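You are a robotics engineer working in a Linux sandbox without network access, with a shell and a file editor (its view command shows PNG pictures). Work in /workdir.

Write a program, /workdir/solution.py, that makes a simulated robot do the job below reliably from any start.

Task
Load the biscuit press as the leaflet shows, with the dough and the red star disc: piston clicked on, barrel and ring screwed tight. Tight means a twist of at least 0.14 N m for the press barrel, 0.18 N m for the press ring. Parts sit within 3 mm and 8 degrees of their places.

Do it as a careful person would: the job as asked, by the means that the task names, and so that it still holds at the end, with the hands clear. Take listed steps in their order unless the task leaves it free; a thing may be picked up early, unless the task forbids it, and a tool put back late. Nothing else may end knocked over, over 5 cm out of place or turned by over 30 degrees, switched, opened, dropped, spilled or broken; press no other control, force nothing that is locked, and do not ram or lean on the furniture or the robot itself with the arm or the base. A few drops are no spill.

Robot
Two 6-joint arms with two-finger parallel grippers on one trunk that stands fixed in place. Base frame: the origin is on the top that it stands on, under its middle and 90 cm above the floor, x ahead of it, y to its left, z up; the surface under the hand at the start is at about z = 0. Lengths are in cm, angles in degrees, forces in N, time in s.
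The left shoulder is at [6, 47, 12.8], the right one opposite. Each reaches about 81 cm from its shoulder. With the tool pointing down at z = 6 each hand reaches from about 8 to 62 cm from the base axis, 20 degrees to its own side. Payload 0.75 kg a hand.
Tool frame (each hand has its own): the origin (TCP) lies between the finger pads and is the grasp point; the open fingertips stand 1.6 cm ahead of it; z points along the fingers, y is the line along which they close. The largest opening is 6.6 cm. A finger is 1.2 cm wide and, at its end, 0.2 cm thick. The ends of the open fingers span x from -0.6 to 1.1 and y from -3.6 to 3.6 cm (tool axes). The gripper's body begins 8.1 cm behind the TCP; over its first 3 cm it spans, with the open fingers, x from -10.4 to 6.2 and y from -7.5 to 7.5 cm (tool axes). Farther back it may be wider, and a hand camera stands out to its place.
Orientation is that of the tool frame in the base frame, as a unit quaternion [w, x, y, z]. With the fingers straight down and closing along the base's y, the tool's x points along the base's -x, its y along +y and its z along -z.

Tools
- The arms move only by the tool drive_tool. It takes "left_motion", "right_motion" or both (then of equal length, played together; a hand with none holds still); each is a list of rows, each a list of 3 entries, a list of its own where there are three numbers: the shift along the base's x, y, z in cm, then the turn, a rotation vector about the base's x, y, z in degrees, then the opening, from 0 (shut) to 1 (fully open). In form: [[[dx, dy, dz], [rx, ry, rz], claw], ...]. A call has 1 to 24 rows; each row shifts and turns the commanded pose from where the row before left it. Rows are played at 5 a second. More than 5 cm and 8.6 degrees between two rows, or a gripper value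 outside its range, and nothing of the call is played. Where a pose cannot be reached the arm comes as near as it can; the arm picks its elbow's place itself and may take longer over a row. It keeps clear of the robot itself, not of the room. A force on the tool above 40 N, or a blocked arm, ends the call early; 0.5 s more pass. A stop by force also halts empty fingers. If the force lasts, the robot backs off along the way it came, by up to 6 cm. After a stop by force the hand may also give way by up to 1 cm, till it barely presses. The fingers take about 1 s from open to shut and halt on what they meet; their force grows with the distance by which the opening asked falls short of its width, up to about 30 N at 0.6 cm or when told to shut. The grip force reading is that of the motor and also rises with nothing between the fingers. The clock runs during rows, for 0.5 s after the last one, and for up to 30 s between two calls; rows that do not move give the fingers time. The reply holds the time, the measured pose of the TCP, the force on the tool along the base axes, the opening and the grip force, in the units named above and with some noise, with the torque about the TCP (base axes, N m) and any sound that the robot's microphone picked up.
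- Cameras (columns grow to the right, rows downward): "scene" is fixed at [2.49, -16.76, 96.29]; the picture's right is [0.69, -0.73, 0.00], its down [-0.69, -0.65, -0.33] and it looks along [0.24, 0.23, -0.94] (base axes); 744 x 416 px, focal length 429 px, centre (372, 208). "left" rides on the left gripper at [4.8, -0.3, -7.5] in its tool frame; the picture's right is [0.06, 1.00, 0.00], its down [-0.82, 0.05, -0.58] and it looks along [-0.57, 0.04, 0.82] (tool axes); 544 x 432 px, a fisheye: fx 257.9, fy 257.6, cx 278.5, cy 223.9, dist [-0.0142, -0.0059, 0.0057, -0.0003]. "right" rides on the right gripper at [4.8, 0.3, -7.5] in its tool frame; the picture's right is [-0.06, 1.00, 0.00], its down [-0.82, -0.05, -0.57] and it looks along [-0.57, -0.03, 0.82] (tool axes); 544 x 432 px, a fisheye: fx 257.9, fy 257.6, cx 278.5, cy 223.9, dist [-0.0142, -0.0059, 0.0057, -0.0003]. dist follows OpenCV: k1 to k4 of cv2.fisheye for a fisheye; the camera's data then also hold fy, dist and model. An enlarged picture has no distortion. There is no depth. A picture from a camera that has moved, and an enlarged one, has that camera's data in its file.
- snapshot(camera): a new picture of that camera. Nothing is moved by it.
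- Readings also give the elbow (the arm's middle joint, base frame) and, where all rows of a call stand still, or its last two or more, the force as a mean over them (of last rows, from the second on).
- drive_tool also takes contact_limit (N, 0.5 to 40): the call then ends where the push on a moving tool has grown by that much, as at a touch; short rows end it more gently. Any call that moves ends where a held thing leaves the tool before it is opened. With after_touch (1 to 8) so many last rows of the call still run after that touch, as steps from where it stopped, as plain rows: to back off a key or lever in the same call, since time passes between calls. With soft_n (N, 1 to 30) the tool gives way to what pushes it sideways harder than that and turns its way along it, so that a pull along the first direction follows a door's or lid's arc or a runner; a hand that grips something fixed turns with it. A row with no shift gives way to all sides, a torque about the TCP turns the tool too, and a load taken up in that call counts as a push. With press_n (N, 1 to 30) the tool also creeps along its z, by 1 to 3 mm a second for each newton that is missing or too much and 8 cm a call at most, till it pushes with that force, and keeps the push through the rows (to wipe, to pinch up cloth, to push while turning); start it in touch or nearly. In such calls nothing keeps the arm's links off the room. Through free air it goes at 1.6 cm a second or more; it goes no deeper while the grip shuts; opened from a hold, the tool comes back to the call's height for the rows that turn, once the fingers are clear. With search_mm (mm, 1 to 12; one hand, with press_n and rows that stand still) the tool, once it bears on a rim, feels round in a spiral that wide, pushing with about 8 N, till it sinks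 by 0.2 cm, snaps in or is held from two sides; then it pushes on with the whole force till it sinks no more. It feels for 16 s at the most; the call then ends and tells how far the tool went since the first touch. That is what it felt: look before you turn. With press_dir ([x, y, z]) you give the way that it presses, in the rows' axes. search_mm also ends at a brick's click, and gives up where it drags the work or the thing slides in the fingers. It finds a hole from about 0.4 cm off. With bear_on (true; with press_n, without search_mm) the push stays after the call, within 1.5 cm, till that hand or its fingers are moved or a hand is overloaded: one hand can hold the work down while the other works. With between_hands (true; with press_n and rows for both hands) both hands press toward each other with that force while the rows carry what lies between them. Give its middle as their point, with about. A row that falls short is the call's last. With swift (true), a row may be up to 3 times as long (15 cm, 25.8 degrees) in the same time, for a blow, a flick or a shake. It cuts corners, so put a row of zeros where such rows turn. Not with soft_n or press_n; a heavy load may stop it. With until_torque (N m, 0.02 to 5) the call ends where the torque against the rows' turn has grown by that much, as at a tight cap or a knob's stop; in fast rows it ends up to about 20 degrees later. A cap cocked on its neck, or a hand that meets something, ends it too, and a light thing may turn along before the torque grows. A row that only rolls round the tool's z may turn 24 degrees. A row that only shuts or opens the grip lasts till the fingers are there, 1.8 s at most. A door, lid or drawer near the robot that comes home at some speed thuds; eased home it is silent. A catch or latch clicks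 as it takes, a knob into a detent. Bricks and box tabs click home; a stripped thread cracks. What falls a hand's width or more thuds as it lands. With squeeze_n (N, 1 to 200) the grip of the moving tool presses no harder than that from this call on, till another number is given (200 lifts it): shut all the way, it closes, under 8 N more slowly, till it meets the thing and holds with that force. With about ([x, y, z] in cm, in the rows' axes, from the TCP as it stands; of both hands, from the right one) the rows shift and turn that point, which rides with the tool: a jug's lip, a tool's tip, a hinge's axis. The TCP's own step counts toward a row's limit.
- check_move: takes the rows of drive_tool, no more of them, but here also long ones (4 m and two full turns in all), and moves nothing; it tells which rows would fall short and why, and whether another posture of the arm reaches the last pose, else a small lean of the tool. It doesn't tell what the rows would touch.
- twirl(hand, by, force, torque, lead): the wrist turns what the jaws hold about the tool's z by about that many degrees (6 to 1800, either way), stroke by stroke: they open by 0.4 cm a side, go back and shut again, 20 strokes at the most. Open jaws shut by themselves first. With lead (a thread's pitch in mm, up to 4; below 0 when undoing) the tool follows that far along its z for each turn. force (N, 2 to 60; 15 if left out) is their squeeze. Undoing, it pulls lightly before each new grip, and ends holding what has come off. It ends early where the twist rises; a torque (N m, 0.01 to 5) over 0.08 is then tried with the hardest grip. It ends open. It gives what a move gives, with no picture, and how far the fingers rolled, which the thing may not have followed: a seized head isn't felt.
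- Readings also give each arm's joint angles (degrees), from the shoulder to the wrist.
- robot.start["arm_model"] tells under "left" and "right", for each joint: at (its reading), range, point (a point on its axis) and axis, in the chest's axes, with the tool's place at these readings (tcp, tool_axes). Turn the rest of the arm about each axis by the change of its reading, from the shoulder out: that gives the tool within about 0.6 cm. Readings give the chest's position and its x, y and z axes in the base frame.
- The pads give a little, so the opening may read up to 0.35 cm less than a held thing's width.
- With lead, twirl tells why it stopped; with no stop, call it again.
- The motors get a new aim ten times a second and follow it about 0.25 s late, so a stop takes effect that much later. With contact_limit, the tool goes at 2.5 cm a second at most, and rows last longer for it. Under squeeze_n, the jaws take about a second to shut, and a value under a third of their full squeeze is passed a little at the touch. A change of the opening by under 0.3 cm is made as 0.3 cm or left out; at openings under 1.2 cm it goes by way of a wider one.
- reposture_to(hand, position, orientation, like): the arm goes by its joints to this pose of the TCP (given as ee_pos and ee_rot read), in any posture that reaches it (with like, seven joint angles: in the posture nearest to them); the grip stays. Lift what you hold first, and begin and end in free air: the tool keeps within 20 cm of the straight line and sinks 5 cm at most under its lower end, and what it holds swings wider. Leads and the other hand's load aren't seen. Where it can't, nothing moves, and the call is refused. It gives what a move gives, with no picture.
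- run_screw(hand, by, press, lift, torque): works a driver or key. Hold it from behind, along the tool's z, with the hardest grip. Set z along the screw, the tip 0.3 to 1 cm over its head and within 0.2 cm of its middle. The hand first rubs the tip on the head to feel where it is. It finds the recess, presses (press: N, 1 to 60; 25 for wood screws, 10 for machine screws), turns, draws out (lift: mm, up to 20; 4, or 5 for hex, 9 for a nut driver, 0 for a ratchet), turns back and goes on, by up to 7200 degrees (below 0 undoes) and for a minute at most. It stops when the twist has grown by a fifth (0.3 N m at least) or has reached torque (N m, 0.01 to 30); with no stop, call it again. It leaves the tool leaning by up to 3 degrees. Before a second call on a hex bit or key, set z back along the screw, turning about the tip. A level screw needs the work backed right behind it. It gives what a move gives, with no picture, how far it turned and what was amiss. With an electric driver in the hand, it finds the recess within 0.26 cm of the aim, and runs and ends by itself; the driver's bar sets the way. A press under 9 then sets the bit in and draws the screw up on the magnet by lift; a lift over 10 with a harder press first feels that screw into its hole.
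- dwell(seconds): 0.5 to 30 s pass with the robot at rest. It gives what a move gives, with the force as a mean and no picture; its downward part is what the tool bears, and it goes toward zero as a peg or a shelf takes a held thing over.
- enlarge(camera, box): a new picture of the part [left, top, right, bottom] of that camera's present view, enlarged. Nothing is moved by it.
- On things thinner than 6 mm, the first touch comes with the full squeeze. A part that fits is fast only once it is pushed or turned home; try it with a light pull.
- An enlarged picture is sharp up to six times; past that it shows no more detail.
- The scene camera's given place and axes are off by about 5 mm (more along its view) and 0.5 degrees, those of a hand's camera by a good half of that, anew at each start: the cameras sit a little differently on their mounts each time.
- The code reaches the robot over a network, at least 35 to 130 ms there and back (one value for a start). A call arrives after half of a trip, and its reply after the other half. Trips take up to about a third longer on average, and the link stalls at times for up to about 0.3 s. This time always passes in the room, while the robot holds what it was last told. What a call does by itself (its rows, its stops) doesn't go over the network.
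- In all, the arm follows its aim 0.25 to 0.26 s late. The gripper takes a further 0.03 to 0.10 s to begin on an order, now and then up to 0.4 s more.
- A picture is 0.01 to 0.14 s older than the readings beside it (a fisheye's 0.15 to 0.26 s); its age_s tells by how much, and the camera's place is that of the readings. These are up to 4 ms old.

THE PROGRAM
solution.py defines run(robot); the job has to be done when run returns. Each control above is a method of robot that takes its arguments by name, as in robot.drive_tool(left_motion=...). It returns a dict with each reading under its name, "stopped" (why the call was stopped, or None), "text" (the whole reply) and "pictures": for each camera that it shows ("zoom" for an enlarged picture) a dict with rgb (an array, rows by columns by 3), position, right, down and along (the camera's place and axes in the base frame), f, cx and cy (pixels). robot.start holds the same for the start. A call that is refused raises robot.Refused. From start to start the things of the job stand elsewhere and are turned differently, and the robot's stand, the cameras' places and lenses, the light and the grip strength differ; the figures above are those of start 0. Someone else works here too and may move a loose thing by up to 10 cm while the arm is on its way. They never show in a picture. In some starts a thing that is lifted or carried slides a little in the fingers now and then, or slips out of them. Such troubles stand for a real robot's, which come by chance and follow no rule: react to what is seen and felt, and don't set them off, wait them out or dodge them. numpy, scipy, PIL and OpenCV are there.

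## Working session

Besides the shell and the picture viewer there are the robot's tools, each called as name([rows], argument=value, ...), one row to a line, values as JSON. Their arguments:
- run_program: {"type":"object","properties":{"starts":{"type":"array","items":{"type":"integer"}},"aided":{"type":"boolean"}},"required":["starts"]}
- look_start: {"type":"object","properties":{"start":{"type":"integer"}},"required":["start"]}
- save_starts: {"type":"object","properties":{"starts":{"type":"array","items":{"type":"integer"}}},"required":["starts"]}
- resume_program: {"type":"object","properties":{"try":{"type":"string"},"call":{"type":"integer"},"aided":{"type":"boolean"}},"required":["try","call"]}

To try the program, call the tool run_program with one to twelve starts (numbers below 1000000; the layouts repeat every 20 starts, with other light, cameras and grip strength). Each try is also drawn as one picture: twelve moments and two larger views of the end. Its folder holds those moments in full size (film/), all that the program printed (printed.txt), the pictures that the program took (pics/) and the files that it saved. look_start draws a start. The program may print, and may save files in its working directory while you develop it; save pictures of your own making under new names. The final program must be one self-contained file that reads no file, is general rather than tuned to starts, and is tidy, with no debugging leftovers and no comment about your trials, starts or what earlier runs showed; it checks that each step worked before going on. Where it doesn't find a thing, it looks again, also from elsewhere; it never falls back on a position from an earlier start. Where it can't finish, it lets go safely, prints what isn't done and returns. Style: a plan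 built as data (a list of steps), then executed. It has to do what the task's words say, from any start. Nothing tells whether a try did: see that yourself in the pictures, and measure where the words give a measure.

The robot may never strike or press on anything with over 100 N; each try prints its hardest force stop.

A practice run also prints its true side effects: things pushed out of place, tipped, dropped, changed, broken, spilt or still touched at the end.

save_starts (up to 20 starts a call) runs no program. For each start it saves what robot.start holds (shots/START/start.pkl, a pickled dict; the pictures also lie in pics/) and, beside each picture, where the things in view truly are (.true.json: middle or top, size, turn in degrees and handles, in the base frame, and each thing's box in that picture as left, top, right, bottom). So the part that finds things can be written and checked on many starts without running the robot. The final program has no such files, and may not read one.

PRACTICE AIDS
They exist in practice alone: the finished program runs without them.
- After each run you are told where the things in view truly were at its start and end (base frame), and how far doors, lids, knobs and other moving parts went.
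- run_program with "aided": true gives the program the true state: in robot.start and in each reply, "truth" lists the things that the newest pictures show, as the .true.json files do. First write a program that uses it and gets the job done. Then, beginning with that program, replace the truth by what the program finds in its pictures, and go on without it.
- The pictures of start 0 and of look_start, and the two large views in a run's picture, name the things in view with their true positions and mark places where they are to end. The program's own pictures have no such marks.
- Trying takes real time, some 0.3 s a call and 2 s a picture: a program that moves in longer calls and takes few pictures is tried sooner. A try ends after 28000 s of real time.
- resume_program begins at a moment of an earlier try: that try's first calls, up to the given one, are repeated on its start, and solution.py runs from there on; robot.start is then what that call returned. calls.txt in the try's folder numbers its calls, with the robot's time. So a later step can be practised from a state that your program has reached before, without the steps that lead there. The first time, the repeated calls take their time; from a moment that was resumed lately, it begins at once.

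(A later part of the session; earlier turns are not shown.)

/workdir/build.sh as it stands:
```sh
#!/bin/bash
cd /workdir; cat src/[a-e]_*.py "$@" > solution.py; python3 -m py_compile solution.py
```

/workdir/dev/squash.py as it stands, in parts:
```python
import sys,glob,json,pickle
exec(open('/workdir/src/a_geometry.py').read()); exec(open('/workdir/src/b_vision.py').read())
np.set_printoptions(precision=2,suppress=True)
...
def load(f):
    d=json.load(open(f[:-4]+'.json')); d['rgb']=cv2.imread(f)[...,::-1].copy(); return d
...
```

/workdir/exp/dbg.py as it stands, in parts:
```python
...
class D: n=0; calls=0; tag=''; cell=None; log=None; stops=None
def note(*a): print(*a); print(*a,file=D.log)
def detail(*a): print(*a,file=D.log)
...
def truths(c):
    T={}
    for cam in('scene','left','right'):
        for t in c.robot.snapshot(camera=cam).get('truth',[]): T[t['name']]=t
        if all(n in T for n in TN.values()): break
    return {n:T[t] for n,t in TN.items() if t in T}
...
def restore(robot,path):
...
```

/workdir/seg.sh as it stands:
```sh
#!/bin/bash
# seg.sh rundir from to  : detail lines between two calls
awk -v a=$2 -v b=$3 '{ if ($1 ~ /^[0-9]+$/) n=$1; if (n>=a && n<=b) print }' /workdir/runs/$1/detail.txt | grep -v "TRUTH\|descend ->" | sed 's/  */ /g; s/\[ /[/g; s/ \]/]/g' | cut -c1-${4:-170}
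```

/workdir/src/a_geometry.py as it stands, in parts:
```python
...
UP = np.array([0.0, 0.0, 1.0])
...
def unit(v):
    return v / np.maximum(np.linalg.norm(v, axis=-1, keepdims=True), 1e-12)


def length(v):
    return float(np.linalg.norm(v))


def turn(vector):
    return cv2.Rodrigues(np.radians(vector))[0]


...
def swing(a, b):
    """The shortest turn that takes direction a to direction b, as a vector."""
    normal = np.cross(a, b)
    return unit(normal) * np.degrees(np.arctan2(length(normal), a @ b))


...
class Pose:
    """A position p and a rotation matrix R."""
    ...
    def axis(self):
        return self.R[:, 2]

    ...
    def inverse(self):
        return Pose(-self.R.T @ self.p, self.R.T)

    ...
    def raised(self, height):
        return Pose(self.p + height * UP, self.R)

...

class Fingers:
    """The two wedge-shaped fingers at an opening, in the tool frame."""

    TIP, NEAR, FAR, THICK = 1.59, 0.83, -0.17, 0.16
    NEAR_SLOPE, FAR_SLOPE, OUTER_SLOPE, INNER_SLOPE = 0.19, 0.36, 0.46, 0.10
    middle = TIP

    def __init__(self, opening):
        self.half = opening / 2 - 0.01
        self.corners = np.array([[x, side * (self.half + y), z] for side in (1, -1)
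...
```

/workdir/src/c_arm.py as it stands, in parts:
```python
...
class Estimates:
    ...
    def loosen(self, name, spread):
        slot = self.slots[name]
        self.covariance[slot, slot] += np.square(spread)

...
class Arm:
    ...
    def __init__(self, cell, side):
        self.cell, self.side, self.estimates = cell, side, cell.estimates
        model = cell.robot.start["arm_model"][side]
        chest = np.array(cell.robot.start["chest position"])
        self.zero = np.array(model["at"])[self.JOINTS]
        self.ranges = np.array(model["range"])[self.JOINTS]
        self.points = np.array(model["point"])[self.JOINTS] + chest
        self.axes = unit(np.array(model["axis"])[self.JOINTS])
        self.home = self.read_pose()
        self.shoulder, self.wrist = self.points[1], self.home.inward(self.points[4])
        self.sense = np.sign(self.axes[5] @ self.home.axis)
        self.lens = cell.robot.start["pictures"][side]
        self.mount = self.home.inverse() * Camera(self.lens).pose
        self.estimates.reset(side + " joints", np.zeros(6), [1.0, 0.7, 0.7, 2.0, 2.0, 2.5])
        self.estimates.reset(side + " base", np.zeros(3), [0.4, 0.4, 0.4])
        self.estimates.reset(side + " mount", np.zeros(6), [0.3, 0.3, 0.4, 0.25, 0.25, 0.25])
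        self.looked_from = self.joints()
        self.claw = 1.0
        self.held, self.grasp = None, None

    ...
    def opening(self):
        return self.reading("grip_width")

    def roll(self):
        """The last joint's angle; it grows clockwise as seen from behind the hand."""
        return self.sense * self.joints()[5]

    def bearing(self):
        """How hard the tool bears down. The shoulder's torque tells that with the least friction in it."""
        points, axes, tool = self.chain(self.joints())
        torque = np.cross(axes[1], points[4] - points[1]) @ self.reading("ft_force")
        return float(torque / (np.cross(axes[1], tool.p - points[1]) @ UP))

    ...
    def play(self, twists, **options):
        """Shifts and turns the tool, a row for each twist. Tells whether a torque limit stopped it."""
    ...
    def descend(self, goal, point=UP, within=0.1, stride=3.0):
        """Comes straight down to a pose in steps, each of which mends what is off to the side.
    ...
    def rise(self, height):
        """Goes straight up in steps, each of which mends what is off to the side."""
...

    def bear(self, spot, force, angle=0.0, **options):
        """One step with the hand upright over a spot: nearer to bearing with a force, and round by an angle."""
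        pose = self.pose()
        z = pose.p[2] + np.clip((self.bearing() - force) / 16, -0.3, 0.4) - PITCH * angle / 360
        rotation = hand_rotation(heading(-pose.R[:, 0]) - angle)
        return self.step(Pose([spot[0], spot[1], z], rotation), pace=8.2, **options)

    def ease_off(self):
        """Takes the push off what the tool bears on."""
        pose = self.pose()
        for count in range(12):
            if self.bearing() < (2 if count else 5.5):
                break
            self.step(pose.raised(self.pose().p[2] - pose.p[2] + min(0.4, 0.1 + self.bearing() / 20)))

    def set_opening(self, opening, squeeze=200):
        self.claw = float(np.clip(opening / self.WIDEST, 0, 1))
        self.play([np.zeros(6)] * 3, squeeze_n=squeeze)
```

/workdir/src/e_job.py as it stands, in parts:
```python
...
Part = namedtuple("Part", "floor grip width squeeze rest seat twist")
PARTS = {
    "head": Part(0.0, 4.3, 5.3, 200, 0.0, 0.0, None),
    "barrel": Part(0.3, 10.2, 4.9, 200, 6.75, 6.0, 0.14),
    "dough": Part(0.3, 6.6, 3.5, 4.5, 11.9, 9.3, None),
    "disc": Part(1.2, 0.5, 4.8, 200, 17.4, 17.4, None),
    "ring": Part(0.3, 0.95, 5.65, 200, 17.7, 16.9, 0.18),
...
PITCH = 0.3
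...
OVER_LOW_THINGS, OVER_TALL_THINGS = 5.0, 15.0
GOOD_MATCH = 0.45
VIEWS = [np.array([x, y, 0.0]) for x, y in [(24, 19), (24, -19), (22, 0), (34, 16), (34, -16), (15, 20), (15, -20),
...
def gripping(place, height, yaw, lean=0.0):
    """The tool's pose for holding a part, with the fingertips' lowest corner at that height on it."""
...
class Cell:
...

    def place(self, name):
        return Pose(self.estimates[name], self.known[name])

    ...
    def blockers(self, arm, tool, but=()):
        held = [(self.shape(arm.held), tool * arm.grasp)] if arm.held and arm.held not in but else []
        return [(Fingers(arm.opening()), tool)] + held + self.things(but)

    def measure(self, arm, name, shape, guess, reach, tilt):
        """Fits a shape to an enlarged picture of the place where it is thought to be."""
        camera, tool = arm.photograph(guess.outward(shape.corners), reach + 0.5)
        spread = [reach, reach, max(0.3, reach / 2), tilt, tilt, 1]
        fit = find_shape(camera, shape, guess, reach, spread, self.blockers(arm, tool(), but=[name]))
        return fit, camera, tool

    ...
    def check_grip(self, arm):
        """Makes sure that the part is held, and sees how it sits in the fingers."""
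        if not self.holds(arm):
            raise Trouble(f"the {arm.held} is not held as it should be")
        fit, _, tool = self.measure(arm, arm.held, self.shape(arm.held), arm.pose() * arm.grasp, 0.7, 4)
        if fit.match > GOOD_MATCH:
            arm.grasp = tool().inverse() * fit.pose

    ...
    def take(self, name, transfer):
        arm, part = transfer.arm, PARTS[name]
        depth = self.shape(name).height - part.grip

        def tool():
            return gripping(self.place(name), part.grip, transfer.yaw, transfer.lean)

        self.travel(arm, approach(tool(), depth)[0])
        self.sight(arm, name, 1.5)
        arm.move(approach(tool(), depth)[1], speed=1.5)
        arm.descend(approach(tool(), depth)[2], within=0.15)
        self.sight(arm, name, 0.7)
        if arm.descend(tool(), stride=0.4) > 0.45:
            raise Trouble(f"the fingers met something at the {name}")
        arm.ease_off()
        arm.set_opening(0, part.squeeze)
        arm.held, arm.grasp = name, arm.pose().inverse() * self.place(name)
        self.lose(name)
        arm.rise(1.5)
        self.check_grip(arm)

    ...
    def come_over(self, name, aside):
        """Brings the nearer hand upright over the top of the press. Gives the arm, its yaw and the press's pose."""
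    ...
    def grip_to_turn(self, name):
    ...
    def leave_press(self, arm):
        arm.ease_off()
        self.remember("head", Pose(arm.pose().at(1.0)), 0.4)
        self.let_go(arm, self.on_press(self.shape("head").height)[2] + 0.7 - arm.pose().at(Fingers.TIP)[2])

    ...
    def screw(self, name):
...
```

```bash
cd /workdir && cat > dev/sag.py <<'E'
import re,numpy as np,sys,glob
np.set_printoptions(precision=2,suppress=True)
for f in sorted(glob.glob('/workdir/runs/018_start*/detail.txt')):
    rows=[];prev=None
    for l in open(f):
        if l.startswith('STEP'):
            if rows:
                r=np.array(rows); A=np.c_[np.ones(len(r)),r[:,2]]
                print(f.split('/')[3],tag,side,len(r),'mean rad,tan',r[:,:2].mean(0),'sd',r[:,:2].std(0),'N',r[:,2].mean().round(1),'fit rad',np.linalg.lstsq(A,r[:,0],rcond=None)[0],'pos sd',r[:,3:].std(0))
            rows=[]; tag=l.split()[2:4]
        m=re.match(r'\s+(\d+) screw.bear (\w) n5 t\d+ \[(.*?)\] lean \[(.*?)\] roll (\S+) N (\S+)',l)
        if m:
            side=m[2]; p=np.array(m[3].split(),float); e=np.array(m[4].split(),float)
            t=np.radians(-40); R=np.array([[np.cos(t),-np.sin(t)],[np.sin(t),np.cos(t)]])
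            d=np.linalg.solve(R-np.eye(2),e); rad=p[:2]-[6,47 if side=='l' else -47]; rad/=np.linalg.norm(rad); tan=np.array([-rad[1],rad[0]])
            rows.append([d@rad,d@tan,float(m[6]),p[:2]@rad,p[:2]@tan])
E
python3 dev/sag.py; ./seg.sh 018_start19 300 390 130 | grep -v "go.move\|descend\|rise"
```

```text
018_start15 ['screw', 'barrel'] r 23 mean rad,tan [-0.59 -0.07] sd [0.2 0.2] N 5.4 fit rad [-0.57 -0.  ] pos sd [0.2  0.16]
018_start15 ['screw', 'ring'] r 25 mean rad,tan [-0.55 -0.19] sd [0.46 0.26] N 4.7 fit rad [-0.44 -0.02] pos sd [0.15 0.07]
018_start19 ['screw', 'barrel'] l 23 mean rad,tan [ 0.02 -0.12] sd [0.33 0.28] N 5.7 fit rad [-0.13  0.03] pos sd [0.21 0.32]
018_start19 ['screw', 'ring'] l 25 mean rad,tan [-0.11 -0.07] sd [0.29 0.29] N 5.7 fit rad [-0.09 -0.  ] pos sd [0.24 0.55]
018_start3 ['screw', 'barrel'] l 30 mean rad,tan [-0.99 -0.27] sd [0.64 0.43] N 4.3 fit rad [-1.31  0.07] pos sd [0.3  0.69]
018_start3 ['screw', 'ring'] l 28 mean rad,tan [-0.6  -0.22] sd [0.45 0.34] N 5.0 fit rad [-0.72  0.02] pos sd [0.11 0.36]
018_start9 ['screw', 'barrel'] l 31 mean rad,tan [-1.24 -0.26] sd [0.67 0.44] N 4.1 fit rad [-1.53  0.07] pos sd [0.57 0.75]
 [47] sight mid [24.74 9.63 9.26] moved [-0.19 0.07 -0.02] tilt [0.04 -0.04] match 0.74 seen 1.00
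 [48] sight_on_press mid [24.82 9.66 17.93] moved [0.03 0.05 -0.04] tilt [0.1 -0.16] match 0.76 seen 1.00
 sight_on_press barrel -> 5.96 match 0.76 tilt 0.2
 [49] sight_top mid [24.82 9.66 17.93] moved [0.03 0.06 -0.04] tilt [0.08 -0.16] match 0.75 seen 1.00
 326 grip_to_turn.set_opening l n3 t377 [24.9 9.74 17.64] lean [-0.11 -0.38] roll -157 N 8.1 T -0.04 w 4.95 g 30
 327 tighten.bear l n1 t378 [24.98 9.59 17.65] lean [-0.14 0.12] roll -153 N 4.3 T 0.11 w 4.95 g 30
 328 tighten.bear l n1 t379 [25.02 9.53 17.64] lean [-0.29 0.43] roll -152 N 7.2 T 0.01 w 4.95 g 30
 329 tighten.bear l n1 t380 [24.97 9.5 17.61] lean [-0.21 0.7] roll -148 N 5.8 T 0.18 w 4.95 g 30
 330 tighten.bear l n1 t381 [24.94 9.51 17.6] lean [-0.36 0.86] roll -148 N 5.4 T 0.05 w 4.95 g 30
 331 tighten.bear l n1 t382 [24.88 9.57 17.6] lean [-0.19 0.85] roll -148 N 7.0 T 0.03 w 4.95 g 30
 332 tighten.bear l n1 t382 [24.5 9.65 17.4] lean [0.13 -0.22] roll -143 N 10.5 T 0.05 w 4.95 g 30
 333 tighten.bear l n1 t383 [24.51 9.71 17.2] lean [-0.02 -0.6] roll -139 N 11.7 T 0.18 w 4.95 g 30
 334 tighten.bear l n1 t384 [24.55 9.69 16.97] lean [0.13 -0.65] roll -132 N 14.3 T 0.02 w 4.88 g 28
 335 leave_press.ease_off l n1 t385 [24.54 9.69 16.97] lean [0.13 -0.65] roll -132 N 7.5 T 0.03 w 4.86 g 28
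 336 leave_press.ease_off l n2 t386 [24.56 9.77 16.98] lean [0.46 -1.14] roll -132 N 3.6 T -0.06 w 4.88 g 28
 337 leave_press.ease_off l n1 t387 [24.56 9.77 16.99] lean [0.45 -1.13] roll -132 N -0.1 T -0.14 w 4.88 g 28
 338 let_go.set_opening l n3 t388 [24.83 9.93 16.98] lean [0.53 -1.23] roll -132 N 0.1 T -0.03 w 6.58 g 0
TROUBLE tighten barrel the barrel is not tight call 347
STEP 5_1 tighten barrel call 348 t 397.2
 [50] sight mid [24.31 9.54 9.25] moved [-0.25 -0.25 -0.03] tilt [0.01 -0.06] match 0.74 seen 1.00
 [51] sight_on_press mid [24.41 9.62 17.93] moved [0.05 0.04 -0.04] tilt [-0.07 -0.13] match 0.75 seen 1.00
 sight_on_press barrel -> 5.96 match 0.75 tilt 0.1
 [52] sight_top mid [24.39 9.61 17.93] moved [0.03 0.03 -0.04] tilt [-0.02 -0.12] match 0.75 seen 1.00
 367 grip_to_turn.set_opening l n3 t415 [24.44 9.6 17.73] lean [-0.07 0.23] roll -157 N 3.7 T -0.06 w 4.88 g 30
 368 tighten.bear l n1 t416 [24.44 9.6 17.72] lean [-0.07 0.23] roll -157 N 5.6 T 0.02 w 4.88 g 30
 369 tighten.bear l n1 t417 [24.44 9.6 17.72] lean [-0.07 0.23] roll -157 N 10.2 T -0.06 w 4.88 g 30
 370 tighten.bear l n1 t418 [24.45 9.58 17.7] lean [-0.11 0.26] roll -154 N 9.6 T 0.26 w 4.86 g 29
 371 tighten.bear l n1 t418 [24.4 9.57 17.66] lean [-0.27 0.1] roll -149 N 9.5 T 0.16 w 4.86 g 29
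 372 tighten.bear l n1 t419 [24.39 9.57 17.62] lean [-0.19 0.19] roll -144 N 12.4 T 0.19 w 4.86 g 30
 373 tighten.bear l n1 t420 [24.36 9.59 17.6] lean [-0.21 0.04] roll -140 N 9.3 T 0.16 w 4.86 g 29
 374 tighten.bear l n1 t421 [24.36 9.56 17.56] lean [-0.05 0.01] roll -134 N 15.4 T 0.22 w 4.86 g 29
 375 tighten.bear l n1 t422 [24.33 9.59 17.52] lean [0.02 -0.07] roll -130 N 11.8 T 0.23 w 4.86 g 30
 376 tighten.bear l n1 t422 [24.36 9.61 17.45] lean [-0.02 -0.22] roll -124 N 13.2 T 0.26 w 4.86 g 30
 377 leave_press.ease_off l n1 t423 [24.34 9.64 17.44] lean [0.05 -0.33] roll -124 N 7.9 T 0.15 w 4.86 g 29
 378 leave_press.ease_off l n2 t424 [24.33 9.67 17.43] lean [0.16 -0.53] roll -123 N 5.4 T 0.01 w 4.86 g 29
 379 leave_press.ease_off l n1 t425 [24.31 9.72 17.44] lean [0.34 -1.09] roll -124 N 5.6 T -0.07 w 4.86 g 30
 380 leave_press.ease_off l n1 t426 [24.28 9.69 17.44] lean [0.34 -1.06] roll -125 N 2.6 T -0.02 w 4.86 g 29
 381 leave_press.ease_off l n1 t427 [24.33 9.57 17.45] lean [0.3 -0.55] roll -125 N -3.2 T 0.01 w 4.86 g 30
 382 let_go.set_opening l n3 t428 [24.34 9.56 17.48] lean [0.24 -0.45] roll -125 N -3.9 T 0.03 w 6.56 g 0
STEP 6_0 put_on dough call 389 t 434.2
 plan_transfer dough -> right yaw 87 lean 43 cost 13.7
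```

```bash
cd /workdir && for s in 3 15 19; do echo "== $s"; awk '/^STEP/{st=$2" "$3" "$4} /TRUTH +head/{match($0,/yaw -?[0-9.]+/);h=substr($0,RSTART+4,RLENGTH-4)} /TRUTH +barrel/{match($0,/yaw -?[0-9.]+/);b=substr($0,RSTART+4,RLENGTH-4)} /TRUTH +ring/{match($0,/yaw -?[0-9.]+/);r=substr($0,RSTART+4,RLENGTH-4)} /TRUTH +dough/{print st, "head",h,"b-h",(b-h+720)%360,"r-b",(r-b+720)%360}' runs/018_start$s/detail.txt | tail -9; done; for s in 3 15 19; do echo == $s; awk '/^STEP 10_0/,/^STEP 11_0/' runs/018_start$s/detail.txt | grep "tighten.bear\|grip_to_turn.set" | sed 's/  */ /g'| cut -c1-120; done; grep "torque grew" runs/018_start3/detail.txt | head -3
```

```text
== 3
3_0 put_on barrel head 19.0 b-h 226 r-b 50
4_0 screw barrel head 79.0 b-h 52 r-b 164
5_0 tighten barrel head 62.0 b-h 47 r-b 186
6_0 put_on dough head 62.0 b-h 47 r-b 186
7_0 put_on disc head 62.0 b-h 46 r-b 187
8_0 put_on ring head 61.0 b-h 47 r-b 168
9_0 screw ring head 6.0 b-h 46 r-b 191
10_0 tighten ring head -28.0 b-h 46 r-b 191
11_0 clear_away hands head -28.0 b-h 46 r-b 191
== 15
3_0 put_on barrel head 70.0 b-h 178 r-b 21
4_0 screw barrel head 53.0 b-h 5 r-b 211
5_0 tighten barrel head 37.0 b-h 358 r-b 234
6_0 put_on dough head 37.0 b-h 358 r-b 234
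7_0 put_on disc head 37.0 b-h 358 r-b 234
8_0 put_on ring head 37.0 b-h 358 r-b 249
9_0 screw ring head -9.0 b-h 359 r-b 49
10_0 tighten ring head -16.0 b-h 358 r-b 49
11_0 clear_away hands head -16.0 b-h 358 r-b 49
== 19
4_0 screw barrel head -148.0 b-h 197 r-b 223
5_0 tighten barrel head -160.0 b-h 194 r-b 238
5_1 tighten barrel head -177.0 b-h 183 r-b 266
6_0 put_on dough head -177.0 b-h 183 r-b 266
7_0 put_on disc head -177.0 b-h 183 r-b 266
8_0 put_on ring head -178.0 b-h 183 r-b 237
9_0 screw ring head 111.0 b-h 183 r-b 53
10_0 tighten ring head 87.0 b-h 183 r-b 52
11_0 clear_away hands head 87.0 b-h 183 r-b 52
== 3
 696 grip_to_turn.set_opening l n3 t782 [19.3 1.67 19.43] lean [ 0.03 -0.46] roll -156 N 7.6 T -0.03 w 5.72 g 26
 697 tighten.bear l n1 t783 [19.39 1.61 19.41] lean [-0.09 0.25] roll -152 N 3.8 T 0.18 w 5.72 g 26
 698 tighten.bear l n1 t784 [19.39 1.61 19.41] lean [-0.08 0.41] roll -152 N 3.2 T 0.22 w 5.72 g 27
 699 tighten.bear l n1 t785 [19.34 1.64 19.43] lean [-0.11 0.83] roll -151 N 5.6 T 0.10 w 5.72 g 27
 700 tighten.bear l n1 t786 [19.33 1.64 19.43] lean [-0.11 0.83] roll -151 N 7.5 T 0.12 w 5.72 g 26
 701 tighten.bear l n1 t786 [19.04 1.69 19.39] lean [-0.08 0.47] roll -147 N 12.1 T 0.19 w 5.72 g 26
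 702 tighten.bear l n1 t787 [18.94 1.83 19.31] lean [ 0.12 -0.59] roll -143 N 13.6 T 0.28 w 5.72 g 26
 703 tighten.bear l n1 t788 [19.09 1.83 19.19] lean [ 0.14 -0.86] roll -137 N 16.0 T 0.19 w 5.72 g 26
 704 tighten.bear l n1 t788 [19.36 1.71 19.12] lean [-0.24 -0.46] roll -131 N 13.4 T 0.07 w 5.70 g 25
 705 tighten.bear l n1 t789 [19.44 1.63 19.03] lean [-0.13 0.07] roll -127 N 12.0 T 0.20 w 5.66 g 24
 706 tighten.bear l n1 t790 [19.42 1.63 18.99] lean [0.01 0.34] roll -122 N 10.2 T 0.26 w 5.62 g 23
 707 tighten.bear l n1 t791 [19.34 1.72 18.98] lean [0.02 0.65] roll -118 N 10.8 T 0.30 w 5.62 g 24
 708 tighten.bear l n1 t792 [19.33 1.75 18.94] lean [-0.26 0.48] roll -113 N 14.9 T 0.38 w 5.62 g 23
== 15
 624 grip_to_turn.set_opening r n3 t722 [30.93 -8.14 19.39] lean [-0.06 -0.04] roll -160 N -7.5 T -0.03 w 5.70 g 28
 625 tighten.bear r n1 t722 [30.96 -8.12 19.38] lean [-0.24 -0.22] roll -160 N -2.9 T -0.03 w 5.70 g 28
 626 tighten.bear r n1 t723 [30.99 -8.08 19.39] lean [-0.3 -0.38] roll -160 N 0.6 T -0.04 w 5.70 g 28
 627 tighten.bear r n1 t724 [31. -8.06 19.41] lean [-0.3 -0.37] roll -160 N 2.9 T -0.04 w 5.70 g 28
 628 tighten.bear r n1 t725 [30.99 -8.07 19.41] lean [-0.3 -0.37] roll -160 N 6.5 T -0.08 w 5.70 g 28
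 629 tighten.bear r n1 t726 [31.01 -8.1 19.39] lean [-0.24 -0.34] roll -156 N 8.2 T 0.24 w 5.70 g 27
 630 tighten.bear r n1 t726 [30.96 -8.09 19.32] lean [-0. -0.37] roll -152 N 11.4 T 0.28 w 5.68 g 28
 631 tighten.bear r n1 t727 [31. -8.08 19.21] lean [ 0.16 -0.09] roll -147 N 11.2 T 0.32 w 5.64 g 26
== 19
 701 grip_to_turn.set_opening l n3 t805 [25.56 11.22 19.46] lean [-0.01 0.11] roll -157 N -0.6 T -0.01 w 5.71 g 30
 702 tighten.bear l n1 t806 [25.58 11.21 19.45] lean [-0.02 0.28] roll -157 N 3.6 T -0.03 w 5.71 g 30
 703 tighten.bear l n1 t807 [25.58 11.22 19.44] lean [-0.01 0.11] roll -157 N 7.3 T 0.00 w 5.71 g 30
 704 tighten.bear l n1 t807 [25.66 11.17 19.4 ] lean [-0.29 0.37] roll -154 N 9.8 T 0.19 w 5.71 g 30
 705 tighten.bear l n1 t808 [25.64 11.16 19.36] lean [-0.2 0.29] roll -149 N 9.4 T 0.20 w 5.70 g 29
 706 tighten.bear l n1 t809 [25.57 11.14 19.32] lean [-0.22 0.15] roll -144 N 11.5 T 0.22 w 5.68 g 29
 707 tighten.bear l n1 t810 [25.52 11.12 19.27] lean [-0.07 -0.03] roll -139 N 9.9 T 0.22 w 5.68 g 28
 708 tighten.bear l n1 t811 [25.49 11.16 19.19] lean [0.02 0.05] roll -134 N 11.5 T 0.27 w 5.63 g 27
 709 tighten.bear l n1 t812 [25.52 11.14 19.16] lean [-0.24 0.03] roll -130 N 12.9 T 0.32 w 5.63 g 28
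 710 tighten.bear l n1 t812 [25.52 11.11 19.14] lean [-0.12 0.1 ] roll -124 N 12.9 T 0.28 w 5.63 g 27
   TEXT 676 ['stopped in row 5 (left hand): the torque grew by the amount asked; the commanded pose is now the measured one']
```

```bash
cd /workdir && for s in 3 15 19; do echo == $s; awk '/^STEP 9_0/,/^STEP 10_0/' runs/018_start$s/detail.txt | grep "screw.bear\|sight_on_press ring\|TEXT" | sed 's/  */ /g'| cut -c1-110 | tail -16; done; cat runs/018_start15/pics/691_scene.json | head -c 600; ls runs/018_start15 | grep -v "^o\|^ck"
```

```text
== 3
 sight_on_press ring -> 17.15 match 0.69 tilt 0.3
 643 screw.bear l n5 t712 [19.38 1.36 19.68] lean [0.43 0.52] roll -116 N -0.5 T 0.04 w 5.72 g 25
 644 screw.bear l n5 t713 [19.13 1.44 19.62] lean [0.84 0.06] roll -76 N 5.2 T 0.06 w 5.72 g 26
 645 screw.bear l n5 t715 [19.17 1.43 19.61] lean [ 0.61 -0.04] roll -35 N 8.3 T 0.03 w 5.72 g 26
 646 screw.bear l n5 t716 [19.22 1.26 19.6 ] lean [0.32 0.09] roll 5 N 6.4 T 0.04 w 5.72 g 26
 647 screw.bear l n5 t718 [19.7 1.48 19.57] lean [ 0.27 -0.01] roll 45 N 4.9 T 0.07 w 5.72 g 26
 648 screw.bear l n5 t719 [19.82 1.54 19.51] lean [ 0.35 -0.01] roll 85 N 5.0 T 0.03 w 5.72 g 26
 649 screw.bear l n5 t721 [19.72 1.55 19.47] lean [ 0.37 -0.22] roll 124 N 5.8 T 0.05 w 5.72 g 26
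 650 screw.bear l n5 t723 [19.74 1.56 19.43] lean [ 0.3 -0.29] roll 164 N 8.6 T 0.05 w 5.72 g 26
 sight_on_press ring -> 16.88 match 0.69 tilt 0.4
 673 screw.bear l n5 t756 [19.47 1.42 19.45] lean [0.74 0.39] roll -116 N 1.2 T 0.05 w 5.72 g 26
 674 screw.bear l n5 t757 [19.52 1.4 19.42] lean [0.61 0.63] roll -76 N 5.1 T 0.06 w 5.72 g 26
 675 screw.bear l n5 t759 [19.34 1.33 19.36] lean [0.08 0.48] roll -36 N 3.9 T 0.03 w 5.72 g 25
 676 screw.bear l n5 t761 [19.33 1.46 19.32] lean [-0.22 0.01] roll -2 N 0.3 T -0.09 w 5.72 g 26
 TEXT 676 ['stopped in row 5 (left hand): the torque grew by the amount asked; the commanded pose is now the m
 sight_on_press ring -> 16.82 match 0.68 tilt 0.7
== 15
 548 screw.bear r n5 t625 [31.03 -8.22 19.66] lean [-0.19 -0.07] roll 79 N 5.2 T 0.06 w 5.72 g 28
 549 screw.bear r n5 t627 [31.04 -8.2 19.6 ] lean [-0.22 -0.43] roll 119 N 5.1 T 0.08 w 5.72 g 28
 550 screw.bear r n5 t628 [31.05 -8.32 19.62] lean [-0.16 0.07] roll 159 N 5.5 T 0.02 w 5.72 g 28
 sight_on_press ring -> 17.07 match 0.66 tilt 0.2
 574 screw.bear r n5 t662 [31.03 -8.22 19.58] lean [-0.33 0.1 ] roll -120 N 7.2 T 0.04 w 5.68 g 27
 575 screw.bear r n5 t664 [31.05 -8.27 19.56] lean [-0.22 0.24] roll -80 N 4.9 T 0.02 w 5.68 g 28
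 576 screw.bear r n5 t666 [31. -8.23 19.52] lean [-0.18 0.17] roll -40 N 7.2 T 0.02 w 5.68 g 27
 577 screw.bear r n5 t667 [30.99 -8.24 19.5 ] lean [-0.16 0.35] roll -0 N 5.3 T 0.07 w 5.68 g 27
 578 screw.bear r n5 t669 [31.03 -8.17 19.48] lean [-0.27 0.14] roll 40 N 5.0 T 0.05 w 5.68 g 28
 579 screw.bear r n5 t670 [31.04 -8.12 19.43] lean [-0.21 0.12] roll 80 N 4.6 T 0.04 w 5.66 g 28
 580 screw.bear r n5 t672 [31.13 -8.13 19.36] lean [-0.22 -0.23] roll 119 N 5.3 T 0.06 w 5.68 g 27
 581 screw.bear r n5 t673 [31.15 -8.18 19.34] lean [-0.29 -0.03] roll 159 N 4.1 T 0.05 w 5.66 g 28
 sight_on_press ring -> 16.87 match 0.64 tilt 0.2
 607 screw.bear r n5 t708 [31.08 -8.01 19.07] lean [ 0. -0.01] roll -153 N -0.3 T -0.10 w 5.62 g 27
 TEXT 607 ['stopped in row 3 (right hand): the torque grew by the amount asked; the commanded pose is now the 
 sight_on_press ring -> 16.93 match 0.66 tilt 0.1
== 19
 620 screw.bear l n5 t700 [23.99 9.79 19.81] lean [-0.09 -0.28] roll 82 N 6.9 T 0.00 w 5.64 g 29
 621 screw.bear l n5 t701 [24.26 10.01 19.81] lean [ 0.26 -0.38] roll 123 N 9.9 T 0.04 w 5.64 g 29
 622 screw.bear l n5 t703 [24.52 9.97 19.79] lean [0.38 0.16] roll 163 N 8.7 T 0.01 w 5.63 g 29
 sight_on_press ring -> 17.10 match 0.68 tilt 0.3
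 647 screw.bear l n5 t739 [24.8 10.51 19.41] lean [0.21 0.53] roll -117 N 0.8 T 0.07 w 5.70 g 30
 648 screw.bear l n5 t740 [24.79 10.53 19.41] lean [0.32 0.5 ] roll -78 N 5.2 T 0.07 w 5.70 g 30
 649 screw.bear l n5 t742 [24.68 10.51 19.41] lean [-0.16 0.26] roll -38 N 3.8 T 0.01 w 5.70 g 30
 650 screw.bear l n5 t744 [24.56 10.46 19.39] lean [-0.14 0.22] roll 2 N 7.1 T 0.04 w 5.70 g 30
 651 screw.bear l n5 t745 [24.47 10.45 19.32] lean [-0.24 0.02] roll 43 N 6.3 T 0.04 w 5.70 g 30
 652 screw.bear l n5 t747 [24.42 10.48 19.28] lean [-0.05 0.05] roll 83 N 4.0 T -0.01 w 5.70 g 30
 653 screw.bear l n5 t749 [24.45 10.57 19.28] lean [0.18 0.07] roll 123 N 9.9 T 0.07 w 5.70 g 30
 654 screw.bear l n5 t751 [25.66 11.22 19.15] lean [-0.3 -0.07] roll 163 N 6.2 T 0.13 w 5.70 g 30
 sight_on_press ring -> 16.84 match 0.65 tilt 0.4
 681 screw.bear l n5 t788 [25.65 11.25 19.28] lean [0.19 0.19] roll -139 N -0.5 T -0.09 w 5.71 g 30
 TEXT 681 ['stopped in row 3 (left hand): the torque grew by the amount asked; the commanded pose is now the m
 sight_on_press ring -> 16.98 match 0.65 tilt 0.4
{"position": [12.2, -80.04, 34.67], "right": [0.9758, -0.2188, 0.0], "down": [-0.0515, -0.2297, -0.9719], "along": [0.2126, 0.9484, -0.2354], "f": 571.5, "cx": 372.0, "cy": 208.0, "age_s": 0.083}calls.txt
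detail.txt
film
film.png
pics
printed.txt
solution.py
```

```bash
cd /workdir && cat > dev/lay.py <<'E'
import re,numpy as np
L={};k=None
for l in open('/workdir/layouts.txt'):
    if l.startswith('---'): k=int(l.split()[1]); L[k]={}
    else:
        m=re.match(r'\s+(.*?) \[(.*?)\] \[(.*?)\] (\S+)',l); L[k][m[1]]=(np.array(eval(m[2])),np.array(eval(m[3])),float(m[4]))
def gap(p,t):
    c,s,y=t; a=np.radians(y); R=np.array([[np.cos(a),np.sin(a)],[-np.sin(a),np.cos(a)]]); q=np.abs(R@(p-c[:2]))-s[:2]/2
    return np.linalg.norm(np.maximum(q,0))+min(q.max(),0)
if __name__=='__main__':
  for k,T in L.items():
    h=T['biscuit press head'][0][:2]
    st=min(np.linalg.norm(np.r_[h-[6,s*47],20+1.6+20-12.8]) for s in(1,-1))
    print(k,h,'stretch %.1f'%st,'gap blue %.1f grey %.1f leaflet %.1f'%tuple(gap(h,T[n])-4.5 for n in('press parts tray','press disc tray','biscuit press leaflet')),[n for n in T if not any(w in n for w in('press','disc','dough'))])
E
python3 dev/lay.py; python3 - <<'E'
import pickle,numpy as np
s=pickle.load(open('/workdir/runs/018_start3/ck_0_0.pkl','rb'))[2]
m=s['arm_model']['left']; print(m['range']); print(np.array(m['point']).round(2)); print(m['tcp'])
E
```

```text
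0 [22.4 -5.9] stretch 52.8 gap blue 11.5 grey 3.1 leaflet 23.2 []
1 [13.9 -2.2] stretch 53.8 gap blue 12.2 grey 6.8 leaflet 21.7 ['chopping board']
2 [18. -5.] stretch 52.3 gap blue 3.8 grey 9.0 leaflet 19.5 ['chopping board']
3 [18.4  0.6] stretch 56.0 gap blue 8.2 grey 4.6 leaflet 27.9 []
4 [22.7 -3.4] stretch 54.9 gap blue 8.8 grey 5.6 leaflet 7.5 ['chopping board']
5 [18.   0.9] stretch 55.7 gap blue 10.3 grey 4.9 leaflet 25.0 ['chopping board']
6 [19.7 -4.3] stretch 53.3 gap blue 4.3 grey 7.7 leaflet 19.6 []
7 [23.2  2.7] stretch 55.6 gap blue 8.4 grey 6.5 leaflet 15.5 ['chopping board']
8 [24.2 -9.9] stretch 50.4 gap blue 12.1 grey 4.1 leaflet 24.8 ['chopping board']
9 [27.3  1.3] stretch 58.1 gap blue 8.7 grey 5.1 leaflet 8.5 ['chopping board']
10 [19.  -1.2] stretch 55.6 gap blue 7.6 grey 7.5 leaflet 25.4 ['chopping board']
11 [15.6 -3. ] stretch 53.5 gap blue 8.0 grey 5.4 leaflet 15.6 ['chopping board']
12 [21.1 -8.2] stretch 50.6 gap blue 8.2 grey 5.3 leaflet 17.4 ['chopping board']
13 [20.1 -0.6] stretch 56.4 gap blue 5.4 grey 7.9 leaflet 18.9 ['chopping board']
14 [18.5  0.5] stretch 56.1 gap blue 7.5 grey 8.1 leaflet 15.0 []
15 [30.5 -8.6] stretch 53.9 gap blue 8.8 grey 5.4 leaflet 16.0 ['chopping board']
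16 [28.  -6.8] stretch 54.1 gap blue 7.7 grey 7.4 leaflet 20.6 ['chopping board']
17 [22.7  0.1] stretch 57.5 gap blue 4.4 grey 9.1 leaflet 26.0 []
18 [25.6 -4.8] stretch 54.7 gap blue 5.0 grey 9.4 leaflet 22.6 ['chopping board']
19 [24.6  8.3] stretch 51.7 gap blue 7.6 grey 7.0 leaflet 20.0 []
[[-175.0, 175.0], [-104.0, 70.0], [0.0, 0.0], [2.0, 178.0], [-175.0, 175.0], [-105.0, 126.0], [-175.0, 175.0]]
[[ 6.   47.   -4.8 ]
 [ 6.   47.    0.  ]
 [ 6.   47.    0.  ]
 [11.27 42.7  29.82]
 [26.6  30.22 32.86]
 [34.26 23.98 34.38]
 [34.17 24.07 23.91]]
[34.1, 24.16, 14.41]
```

```bash
cd /workdir && python3 - <<'E'
import re
p='src/a_geometry.py'; s=open(p).read()
s=s.replace('''class Fingers:
    """The two wedge''','''class Squashed:
    """A soft part as it is in a grip: narrower along its y, and a little longer."""

    def __init__(self, shape, share):
        self.shape, self.scale = shape, np.array([1.0, share, 1.015])
        self.middle, self.corners = shape.middle, shape.corners

    def outline(self, eye, spacing):
        points, tangents = self.shape.outline(eye / self.scale, spacing)
        return points * self.scale, unit(tangents * self.scale)

    def hides(self, points, eye, margin):
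        return self.shape.hides(points / self.scale, eye / self.scale, margin)


class Fingers:
    """The two wedge''')
open(p,'w').write(s)

p='src/c_arm.py'; s=open(p).read()
old=s[s.index('    def bear(self'):s.index('    def ease_off')]
new='''    def bear(self, spot, force, angle=0.0, **options):
        """One step with the hand upright over a spot: nearer to bearing with a force, and round by an angle.

        The hand hangs a little under its command. It is turned about the commanded axis, so that it does not wobble;
        what wobble is left tells how that axis lies.
        """
        pose = self.pose()
        lift = np.clip((self.bearing() - force) / 16, -0.4, 0.4) - PITCH * angle / 360
        twist = np.r_[0.3 * (spot - pose.p)[:2], lift, 0.6 * swing(pose.axis, -UP) + angle * unit(np.r_[self.sag, -1])]
        count = int(np.ceil(max(length(twist[3:]) / 8.2, 1)))
        stopped = self.play([twist / count] * count, **options)
        if angle > 30 and not stopped:
            wobble = self.pose().axis[:2] - 0.4 * pose.axis[:2]
            self.sag += 0.5 * np.linalg.solve(turn(-angle * UP)[:2, :2] - np.eye(2), wobble)
        return stopped

'''
s=s.replace(old,new)
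s=s.replace("        self.claw = 1.0\n","        self.sag = np.zeros(2)\n        self.claw = 1.0\n")
open(p,'w').write(s)

p='src/e_job.py'; s=open(p).read()
s=s.replace('''        held = [(self.shape(arm.held), tool * arm.grasp)] if arm.held and arm.held not in but else []
''','''        held = [(self.held_shape(arm), tool * arm.grasp)] if arm.held and arm.held not in but else []
''')
s=s.replace('''    def place(self, name):''','''    def held_shape(self, arm):
        shape = self.shape(arm.held)
        soft = PARTS[arm.held].squeeze < FULL_SQUEEZE
        return Squashed(shape, (arm.opening() + 0.07) / (2 * shape.radius)) if soft else shape

    def place(self, name):''')
s=s.replace("self.measure(arm, arm.held, self.shape(arm.held), arm.pose() * arm.grasp, 0.7, 4)","self.measure(arm, arm.held, self.held_shape(arm), arm.pose() * arm.grasp, 0.7, 4)")
s=s.replace("        if fit.match > GOOD_MATCH:\n            arm.grasp","        if fit.match > CLOSE_MATCH:\n            arm.grasp")
s=s.replace("GOOD_MATCH = 0.45","GOOD_MATCH, CLOSE_MATCH = 0.45, 0.6")
s=s.replace("PARTS = {","FULL_SQUEEZE = 200\nPARTS = {")
s=s.replace(", 200, ",", FULL_SQUEEZE, ")
s=s.replace("        arm.held, arm.grasp = name, arm.pose().inverse() * self.place(name)\n","        place = self.place(name) * Pose(np.zeros(3), turn(transfer.yaw * UP))\n        arm.held, arm.grasp = name, arm.pose().inverse() * place\n")
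open(p,'w').write(s)
E
grep -h "check_grip" runs/018_start*/detail.txt | sed 's/  */ /g' | cut -c1-130
cat > exp/t1.py <<'E'
RESUME=('/workdir/runs/018_start3/ck_10_0.pkl',10)
def yaws(c,tag):
    T=truths(c); h,b,r=(T[n]['yaw'] for n in('head','barrel','ring')); note(tag,'head',h,T['head']['centre'],'b-h',(b-h)%360,'r-b',(r-b)%360,T['ring']['foot_top_z'])
def tmean(c,arm,n=6):
    v=[]
    for _ in range(n):
        c.readings=c.robot.snapshot(camera='scene') if False else c.robot.drive_tool(**{arm.side+'_motion':[[[0,0,0],[0,0,0],arm.claw]]}); v.append(arm.twist())
    return np.array(v)
def run(robot):
    D.log=open('detail.txt','w',buffering=1)
    c=restore(robot,RESUME[0]); D.cell=c
    for a in c.arms: a.sag=np.zeros(2)
    yaws(c,'start')
    PARTS['ring']=PARTS['ring']._replace(grip=1.3)
    arm,spot=c.grip_to_turn('ring')
    note('free',tmean(c,arm))
    for k in range(14):
        arm.bear(spot,25); note('N %.1f z %.2f w %.2f'%(arm.bearing(),arm.pose().p[2],arm.opening()),arm.pose().p[:2])
        if arm.bearing()>23 or arm.pose().p[2]<19.0: break
    st=arm.bear(spot,25,32,until_torque=0.26); note('turn',st,'N %.1f z %.2f w %.2f roll %.0f T %.2f'%(arm.bearing(),arm.pose().p[2],arm.opening(),arm.roll(),arm.twist()))
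    note(tmean(c,arm,3),arm.pose().p)
    c.leave_press(arm); yaws(c,'after grip')
    # fingertips on top
    arm,yaw,press=c.come_over('ring',158)
    arm.set_opening(4.5)
    goal=gripping(press,c.shape('head').height,yaw)*Pose([-0.3,0,0])
    arm.descend(goal.raised(0.2),within=0.08)
    for k in range(14):
        arm.bear(goal.p,32); note('N %.1f z %.2f w %.2f'%(arm.bearing(),arm.pose().p[2],arm.opening()),arm.pose().p[:2])
        if arm.bearing()>27: break
    for k in range(8):
        arm.bear(goal.p,29,8); note('N %.1f z %.2f w %.2f roll %.0f T %.2f'%(arm.bearing(),arm.pose().p[2],arm.opening(),arm.roll(),arm.twist()),arm.pose().p[:2])
    note(tmean(c,arm,4))
    arm.ease_off(); arm.rise(1); yaws(c,'after top')
E
./build.sh exp/dbg.py exp/t1.py; sed -n 680,684p runs/018_start3/calls.txt
```

```text
 [16] check_grip mid [29.05 10.66 3.18] moved [ 0.09 -0.02 0.01] tilt [-0.45 0.89] match 0.91 seen 0.93
 [18] check_grip mid [30.5 -9.12 12.4 ] moved [-0.05 0.04 -0.08] tilt [ 0.05 -0.44] match 0.70 seen 0.92
 [26] check_grip mid [38.07 14.51 8.43] moved [ 0.04 -0.08 0.06] tilt [-0.63 0.78] match 0.78 seen 1.00
 [28] check_grip mid [30.05 -8.22 19.15] moved [-0.09 0.06 -0.05] tilt [ 0.25 -0.25] match 0.77 seen 1.00
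 [46] check_grip mid [ 36.71 -22.35 6.67] moved [ 0.63 0.37 -0.35] tilt [-3.41 -3.13] match 0.41 seen 0.87
 [48] check_grip mid [31.75 -7.64 26.53] moved [ 0.19 -0.19 0.13] tilt [-1.23 -1.41] match 0.45 seen 0.88
 [53] check_grip mid [ 26.42 -22.93 3.78] moved [ 0.16 -0.03 0.04] tilt [-0.41 -0.13] match 0.91 seen 0.90
 [55] check_grip mid [31.99 -6.94 21.09] moved [-0.01 -0.07 -0.03] tilt [0.14 0.52] match 0.85 seen 0.90
 [60] check_grip mid [27.98 19.08 3.03] moved [-0.07 -0.04 0.1 ] tilt [0.01 0.17] match 0.71 seen 0.97
 [62] check_grip mid [30.56 -8.1 22.4 ] moved [-0.11 0.07 0.08] tilt [ 1.37 -3.21] match 0.60 seen 0.97
 [22] check_grip mid [26.61 24.55 3.06] moved [-0.11 0.09 0.13] tilt [-0.29 0.42] match 0.75 seen 0.97
 [24] check_grip mid [25.71 6.46 12.46] moved [-0.05 0. 0.02] tilt [0.11 0.46] match 0.59 seen 0.97
 [32] check_grip mid [33.32 30.38 8.78] moved [ 0. -0.05 0.04] tilt [-0.66 -0.19] match 0.76 seen 1.00
 [34] check_grip mid [25.4 6.84 17.67] moved [-0.16 0.04 -0.98] tilt [ 0.95 -1.16] match 0.74 seen 0.97
 [55] check_grip mid [31.97 -6.93 6.87] moved [ 0.32 1.05 -0.16] tilt [-1.14 -2.51] match 0.64 seen 0.87
 [57] check_grip mid [24.41 9.02 26.36] moved [ 0.1 0.02 -0.14] tilt [0.47 0.45] match 0.60 seen 0.87
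 [62] check_grip mid [21.5 -7.29 3.76] moved [0.17 0.13 0.07] tilt [-0.22 -0.46] match 0.83 seen 0.87
 [64] check_grip mid [24.18 9.39 21.76] moved [ 0.09 -0.06 -0.29] tilt [1.19 3.7 ] match 0.84 seen 0.89
 [69] check_grip mid [23.24 34.62 3.08] moved [ 0.01 -0.09 0.06] tilt [-0.59 0.48] match 0.73 seen 0.97
 [71] check_grip mid [25.35 7.03 22.19] moved [-0.09 -0.04 0.03] tilt [ 0.19 -0.56] match 0.68 seen 0.97
 [11] check_grip mid [24.64 17.82 3.2 ] moved [-0.01 -0.01 0.04] tilt [ 0.27 -0.08] match 0.91 seen 0.89
 [13] check_grip mid [17.87 0.12 13.19] moved [-0.08 -0.01 0.01] tilt [0.09 0.01] match 0.73 seen 0.89
 [21] check_grip mid [30.53 24.75 8.67] moved [ 0.05 -0.01 0.07] tilt [-0.46 0.76] match 0.82 seen 1.00
 [23] check_grip mid [17.96 -0.83 19.32] moved [-0.1 -0. 0.03] tilt [ 0.07 -0.13] match 0.80 seen 1.00
 [44] check_grip mid [ 29.7 -13.28 6.62] moved [ 0.44 0.66 -0.36] tilt [-2.49 -4.73] match 0.44 seen 0.86
 [46] check_grip mid [19.37 1.52 26.67] moved [ 0.16 -0.1 0.16] tilt [-0.97 -2.35] match 0.43 seen 0.88
 [51] check_grip mid [ 20.95 -13.36 3.49] moved [ 0.06 -0.04 0.07] tilt [-0.34 -0.27] match 0.89 seen 0.89
 [53] check_grip mid [19.4 2.1 21.86] moved [ 0.04 -0.07 -0.01] tilt [0.37 0.53] match 0.87 seen 0.90
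 [56] check_grip mid [19.6 2.08 21.94] moved [ 0.01 -0.01 -0.04] tilt [ 0.15 -0.16] match 0.84 seen 0.90
 [61] check_grip mid [18.26 29.31 3.06] moved [-0.08 -0.06 0.1 ] tilt [-0.26 -0.15] match 0.76 seen 0.96
 [63] check_grip mid [19.31 -0.45 22.8 ] moved [-0.08 -0. 0.04] tilt [-0.16 -0.07] match 0.68 seen 0.96
 [13] check_grip mid [20.71 19.85 3.16] moved [ 0. -0.02 0.01] tilt [-0.07 0.5 ] match 0.89 seen 0.91
 [15] check_grip mid [27.57 0.28 12.97] moved [-0.06 -0.01 0.02] tilt [ 0.14 -0.39] match 0.65 seen 0.91
 [23] check_grip mid [30.86 24.3 8.76] moved [ 0.1 -0.21 0.08] tilt [-1.2 0.66] match 0.90 seen 1.00
 [25] check_grip mid [27.53 0.82 19.29] moved [-0.06 -0. 0.05] tilt [-0.07 -0.07] match 0.89 seen 1.00
 [46] check_grip mid [ 31.24 -14.62 6.56] moved [ 0.87 0.59 -0.36] tilt [-3.18 -3.13] match 0.58 seen 0.87
 [48] check_grip mid [29.96 3.52 26.45] moved [ 0.04 0. -0.11] tilt [0.4 0.42] match 0.52 seen 0.87
680 765.0 s drive_tool
681 765.0 s enlarge
682 765.3 s snapshot
683 770.6 s drive_tool
684 773.0 s drive_tool
```

```bash
cd /workdir && sed -i 's/GOOD_MATCH, CLOSE_MATCH = 0.45, 0.6/GOOD_MATCH = 0.45/; s/fit.match > CLOSE_MATCH/fit.match > GOOD_MATCH/' src/e_job.py && ./build.sh exp/dbg.py exp/t1.py
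```

```text
(no output)
```

resume_program(try="018_start3", call=682, aided=true)

```text
start 3: the program crashed; ended at 824 s after 64 calls; force stops 1, the hardest at 40 N; side effects: bp ring is still touched; picture: runs/019_start3/film.png
truly, at the start (base frame, cm): biscuit press head middle [18.4, 0.6, 4.4], turned 19.0 degrees; dough roll middle [29.5, -13.9, 4.3], turned -43.0 degrees; star disc middle [21.0, -13.2, 1.9], turned -90.0 degrees; press piston middle [25.0, 18.0, 1.3], turned 3.0 degrees; press barrel middle [30.8, 24.8, 6.4], turned -82.0 degrees; press ring middle [18.6, 29.4, 1.3], turned -65.0 degrees; press parts tray middle [25.9, 24.1, 0.6], turned -82.0 degrees; press disc tray middle [26.0, -18.0, 0.7], turned -90.0 degrees; bar disc middle [31.0, -22.8, 1.9], turned -90.0 degrees; flower disc middle [21.0, -22.8, 1.9], turned -90.0 degrees; biscuit press leaflet middle [60.3, 11.2, 13.3], turned -89.0 degrees
truly, at the end (base frame, cm): biscuit press head middle [18.5, 2.1, 4.4], turned -39.0 degrees; dough roll middle [18.4, 2.3, 13.2], turned -124.0 degrees; star disc middle [18.5, 2.1, 17.9], turned -178.0 degrees; press piston middle [18.5, 2.1, 8.4], turned -118.0 degrees; press barrel middle [18.5, 2.1, 12.0], turned 7.0 degrees; press ring middle [18.5, 2.1, 17.8], turned -166.0 degrees; flower disc middle [21.0, -22.8, 1.9], turned -90.0 degrees; press disc tray middle [26.0, -18.0, 0.7], turned -90.0 degrees; bar disc middle [31.0, -22.8, 1.9], turned -90.0 degrees; press parts tray middle [25.8, 24.3, 0.6], turned -82.0 degrees; chopping board middle [60.0, -32.0, 0.7], turned 90.0 degrees; biscuit press leaflet middle [60.3, 11.2, 13.3], turned -89.0 degrees
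start head 6.0 [19.7, 1.7, 4.4] b-h 46.0 r-b 191.0 [16.9, 18.7]
free [ 0.05  0.06 -0.01  0.01  0.06  0.03]
N 7.1 z 19.57 w 5.72 [19.3   1.72]
N 11.1 z 19.56 w 5.72 [19.3   1.74]
N 14.2 z 19.56 w 5.72 [19.3   1.73]
N 20.1 z 19.54 w 5.72 [19.3   1.73]
N 23.1 z 19.54 w 5.72 [19.31  1.73]
turn True N -0.1 z 18.82 w 5.60 roll -126 T -0.09
[-0.07 -0.07 -0.06] [19.38  1.66 18.82]
after grip head -14.0 [19.7, 1.6, 4.4] b-h 47.0 r-b 190.0 [16.9, 18.7]
N -3.3 z 20.36 w 4.48 [19.36  2.03]
N 0.4 z 20.36 w 4.48 [19.37  2.01]
N 5.0 z 20.36 w 4.50 [19.37  2.03]
N 7.3 z 20.36 w 4.50 [19.38  2.03]
N 10.3 z 20.36 w 4.48 [19.37  2.03]
N 13.3 z 20.36 w 4.50 [19.38  2.04]
N 19.6 z 20.36 w 4.50 [19.38  2.03]
N 21.2 z 20.36 w 4.50 [19.38  2.03]
N 24.9 z 20.36 w 4.50 [19.38  2.03]
N 29.9 z 20.36 w 4.50 [19.39  2.02]
N 25.7 z 20.34 w 4.46 roll -150 T 0.28 [19.34  1.82]
N 25.1 z 20.36 w 4.45 roll -142 T 0.30 [19.13  1.6 ]
N 28.5 z 20.34 w 4.45 roll -134 T 0.31 [18.74  1.49]
N 28.6 z 20.34 w 4.45 roll -126 T 0.42 [18.44  1.38]
N 31.0 z 20.34 w 4.46 roll -118 T 0.31 [18.05  1.52]
N 29.2 z 20.33 w 4.52 roll -110 T 0.33 [17.81  1.51]
   TEXT 746 ['stopped in row 1 (left hand): the force on the tool passed its limit at 40 N (the readings are from after the stop); the commanded pose is now the measured one']
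Traceback (most recent call last):
  File "solution.py", line 1320, in run
    arm.bear(goal.p,29,8); note('N %.1f z %.2f w %.2f roll %.0f T %.2f'%(arm.bearing(),arm.pose().p[2],arm.opening(),arm.roll(),arm.twist()),arm.pose().p[:2])
    ~~~~~~~~^^^^^^^^^^^^^
  File "solution.py", line 717, in bear
    stopped = self.play([twist / count] * count, **options)
  File "solution.py", line 652, in play
    raise Trouble(stopped)
<run_path>.Trouble: stopped in row 1 (left hand): the force on the tool passed its limit at 40 N (the readings are from after the stop); the commanded pose is now the measured one
```

```bash
cd /workdir && cat > exp/t2.py <<'E'
RESUME=('/workdir/runs/018_start3/ck_10_0.pkl',10)
def yaws(c,tag):
    T=truths(c); h,b,r=(T[n]['yaw'] for n in('head','barrel','ring')); note(tag,'head',h,T['head']['centre'][:2],'b-h',(b-h)%360,'r-b',(r-b)%360)
def grab(c,N):
    arm,yaw,press=c.come_over('ring',60)
    arm.descend(gripping(press,c.fitted['ring']+1.3,yaw),within=0.08,stride=0.4); arm.set_opening(0); c.estimates.loosen('head',[.5,.5,0])
    for k in range(12):
        if arm.bearing()>N-2: break
        arm.bear(press.p,N)
    return arm,press.p
def ramp(c,step,n,N=20):
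    arm,spot=grab(c,N); r0=arm.roll(); z0=arm.pose().p[2]; out=[]
    for k in range(n):
        arm.bear(spot,N,step); out.append('%.0f:%.2f'%(arm.roll()-r0,arm.twist()))
    note(' '.join(out),'N %.0f dz %.2f'%(arm.bearing(),arm.pose().p[2]-z0)); c.leave_press(arm); yaws(c,'  ramp')
def tight(c,T,N,by=48):
    arm,spot=grab(c,N); r0=arm.roll(); z0=arm.pose().p[2]
    st=arm.play([np.r_[0,0,0,3*unit(np.r_[arm.sag,-1])]]*(by//3),until_torque=T)
    note('tight',T,st,'roll %.0f N %.0f dz %.2f T %.2f'%(arm.roll()-r0,arm.bearing(),arm.pose().p[2]-z0,arm.twist())); c.leave_press(arm); yaws(c,'  tight')
def run(robot):
    D.log=open('detail.txt','w',buffering=1)
    c=restore(robot,RESUME[0]); D.cell=c
    for a in c.arms: a.sag=np.zeros(2)
    yaws(c,'start')
    ramp(c,-1.5,12)
    tight(c,0.22,20)
    ramp(c,-1.5,14)
    ramp(c,1.5,20)
    tight(c,0.28,24)
    ramp(c,-1.5,14)
E
./build.sh exp/dbg.py exp/t2.py
```

```text
(no output)
```

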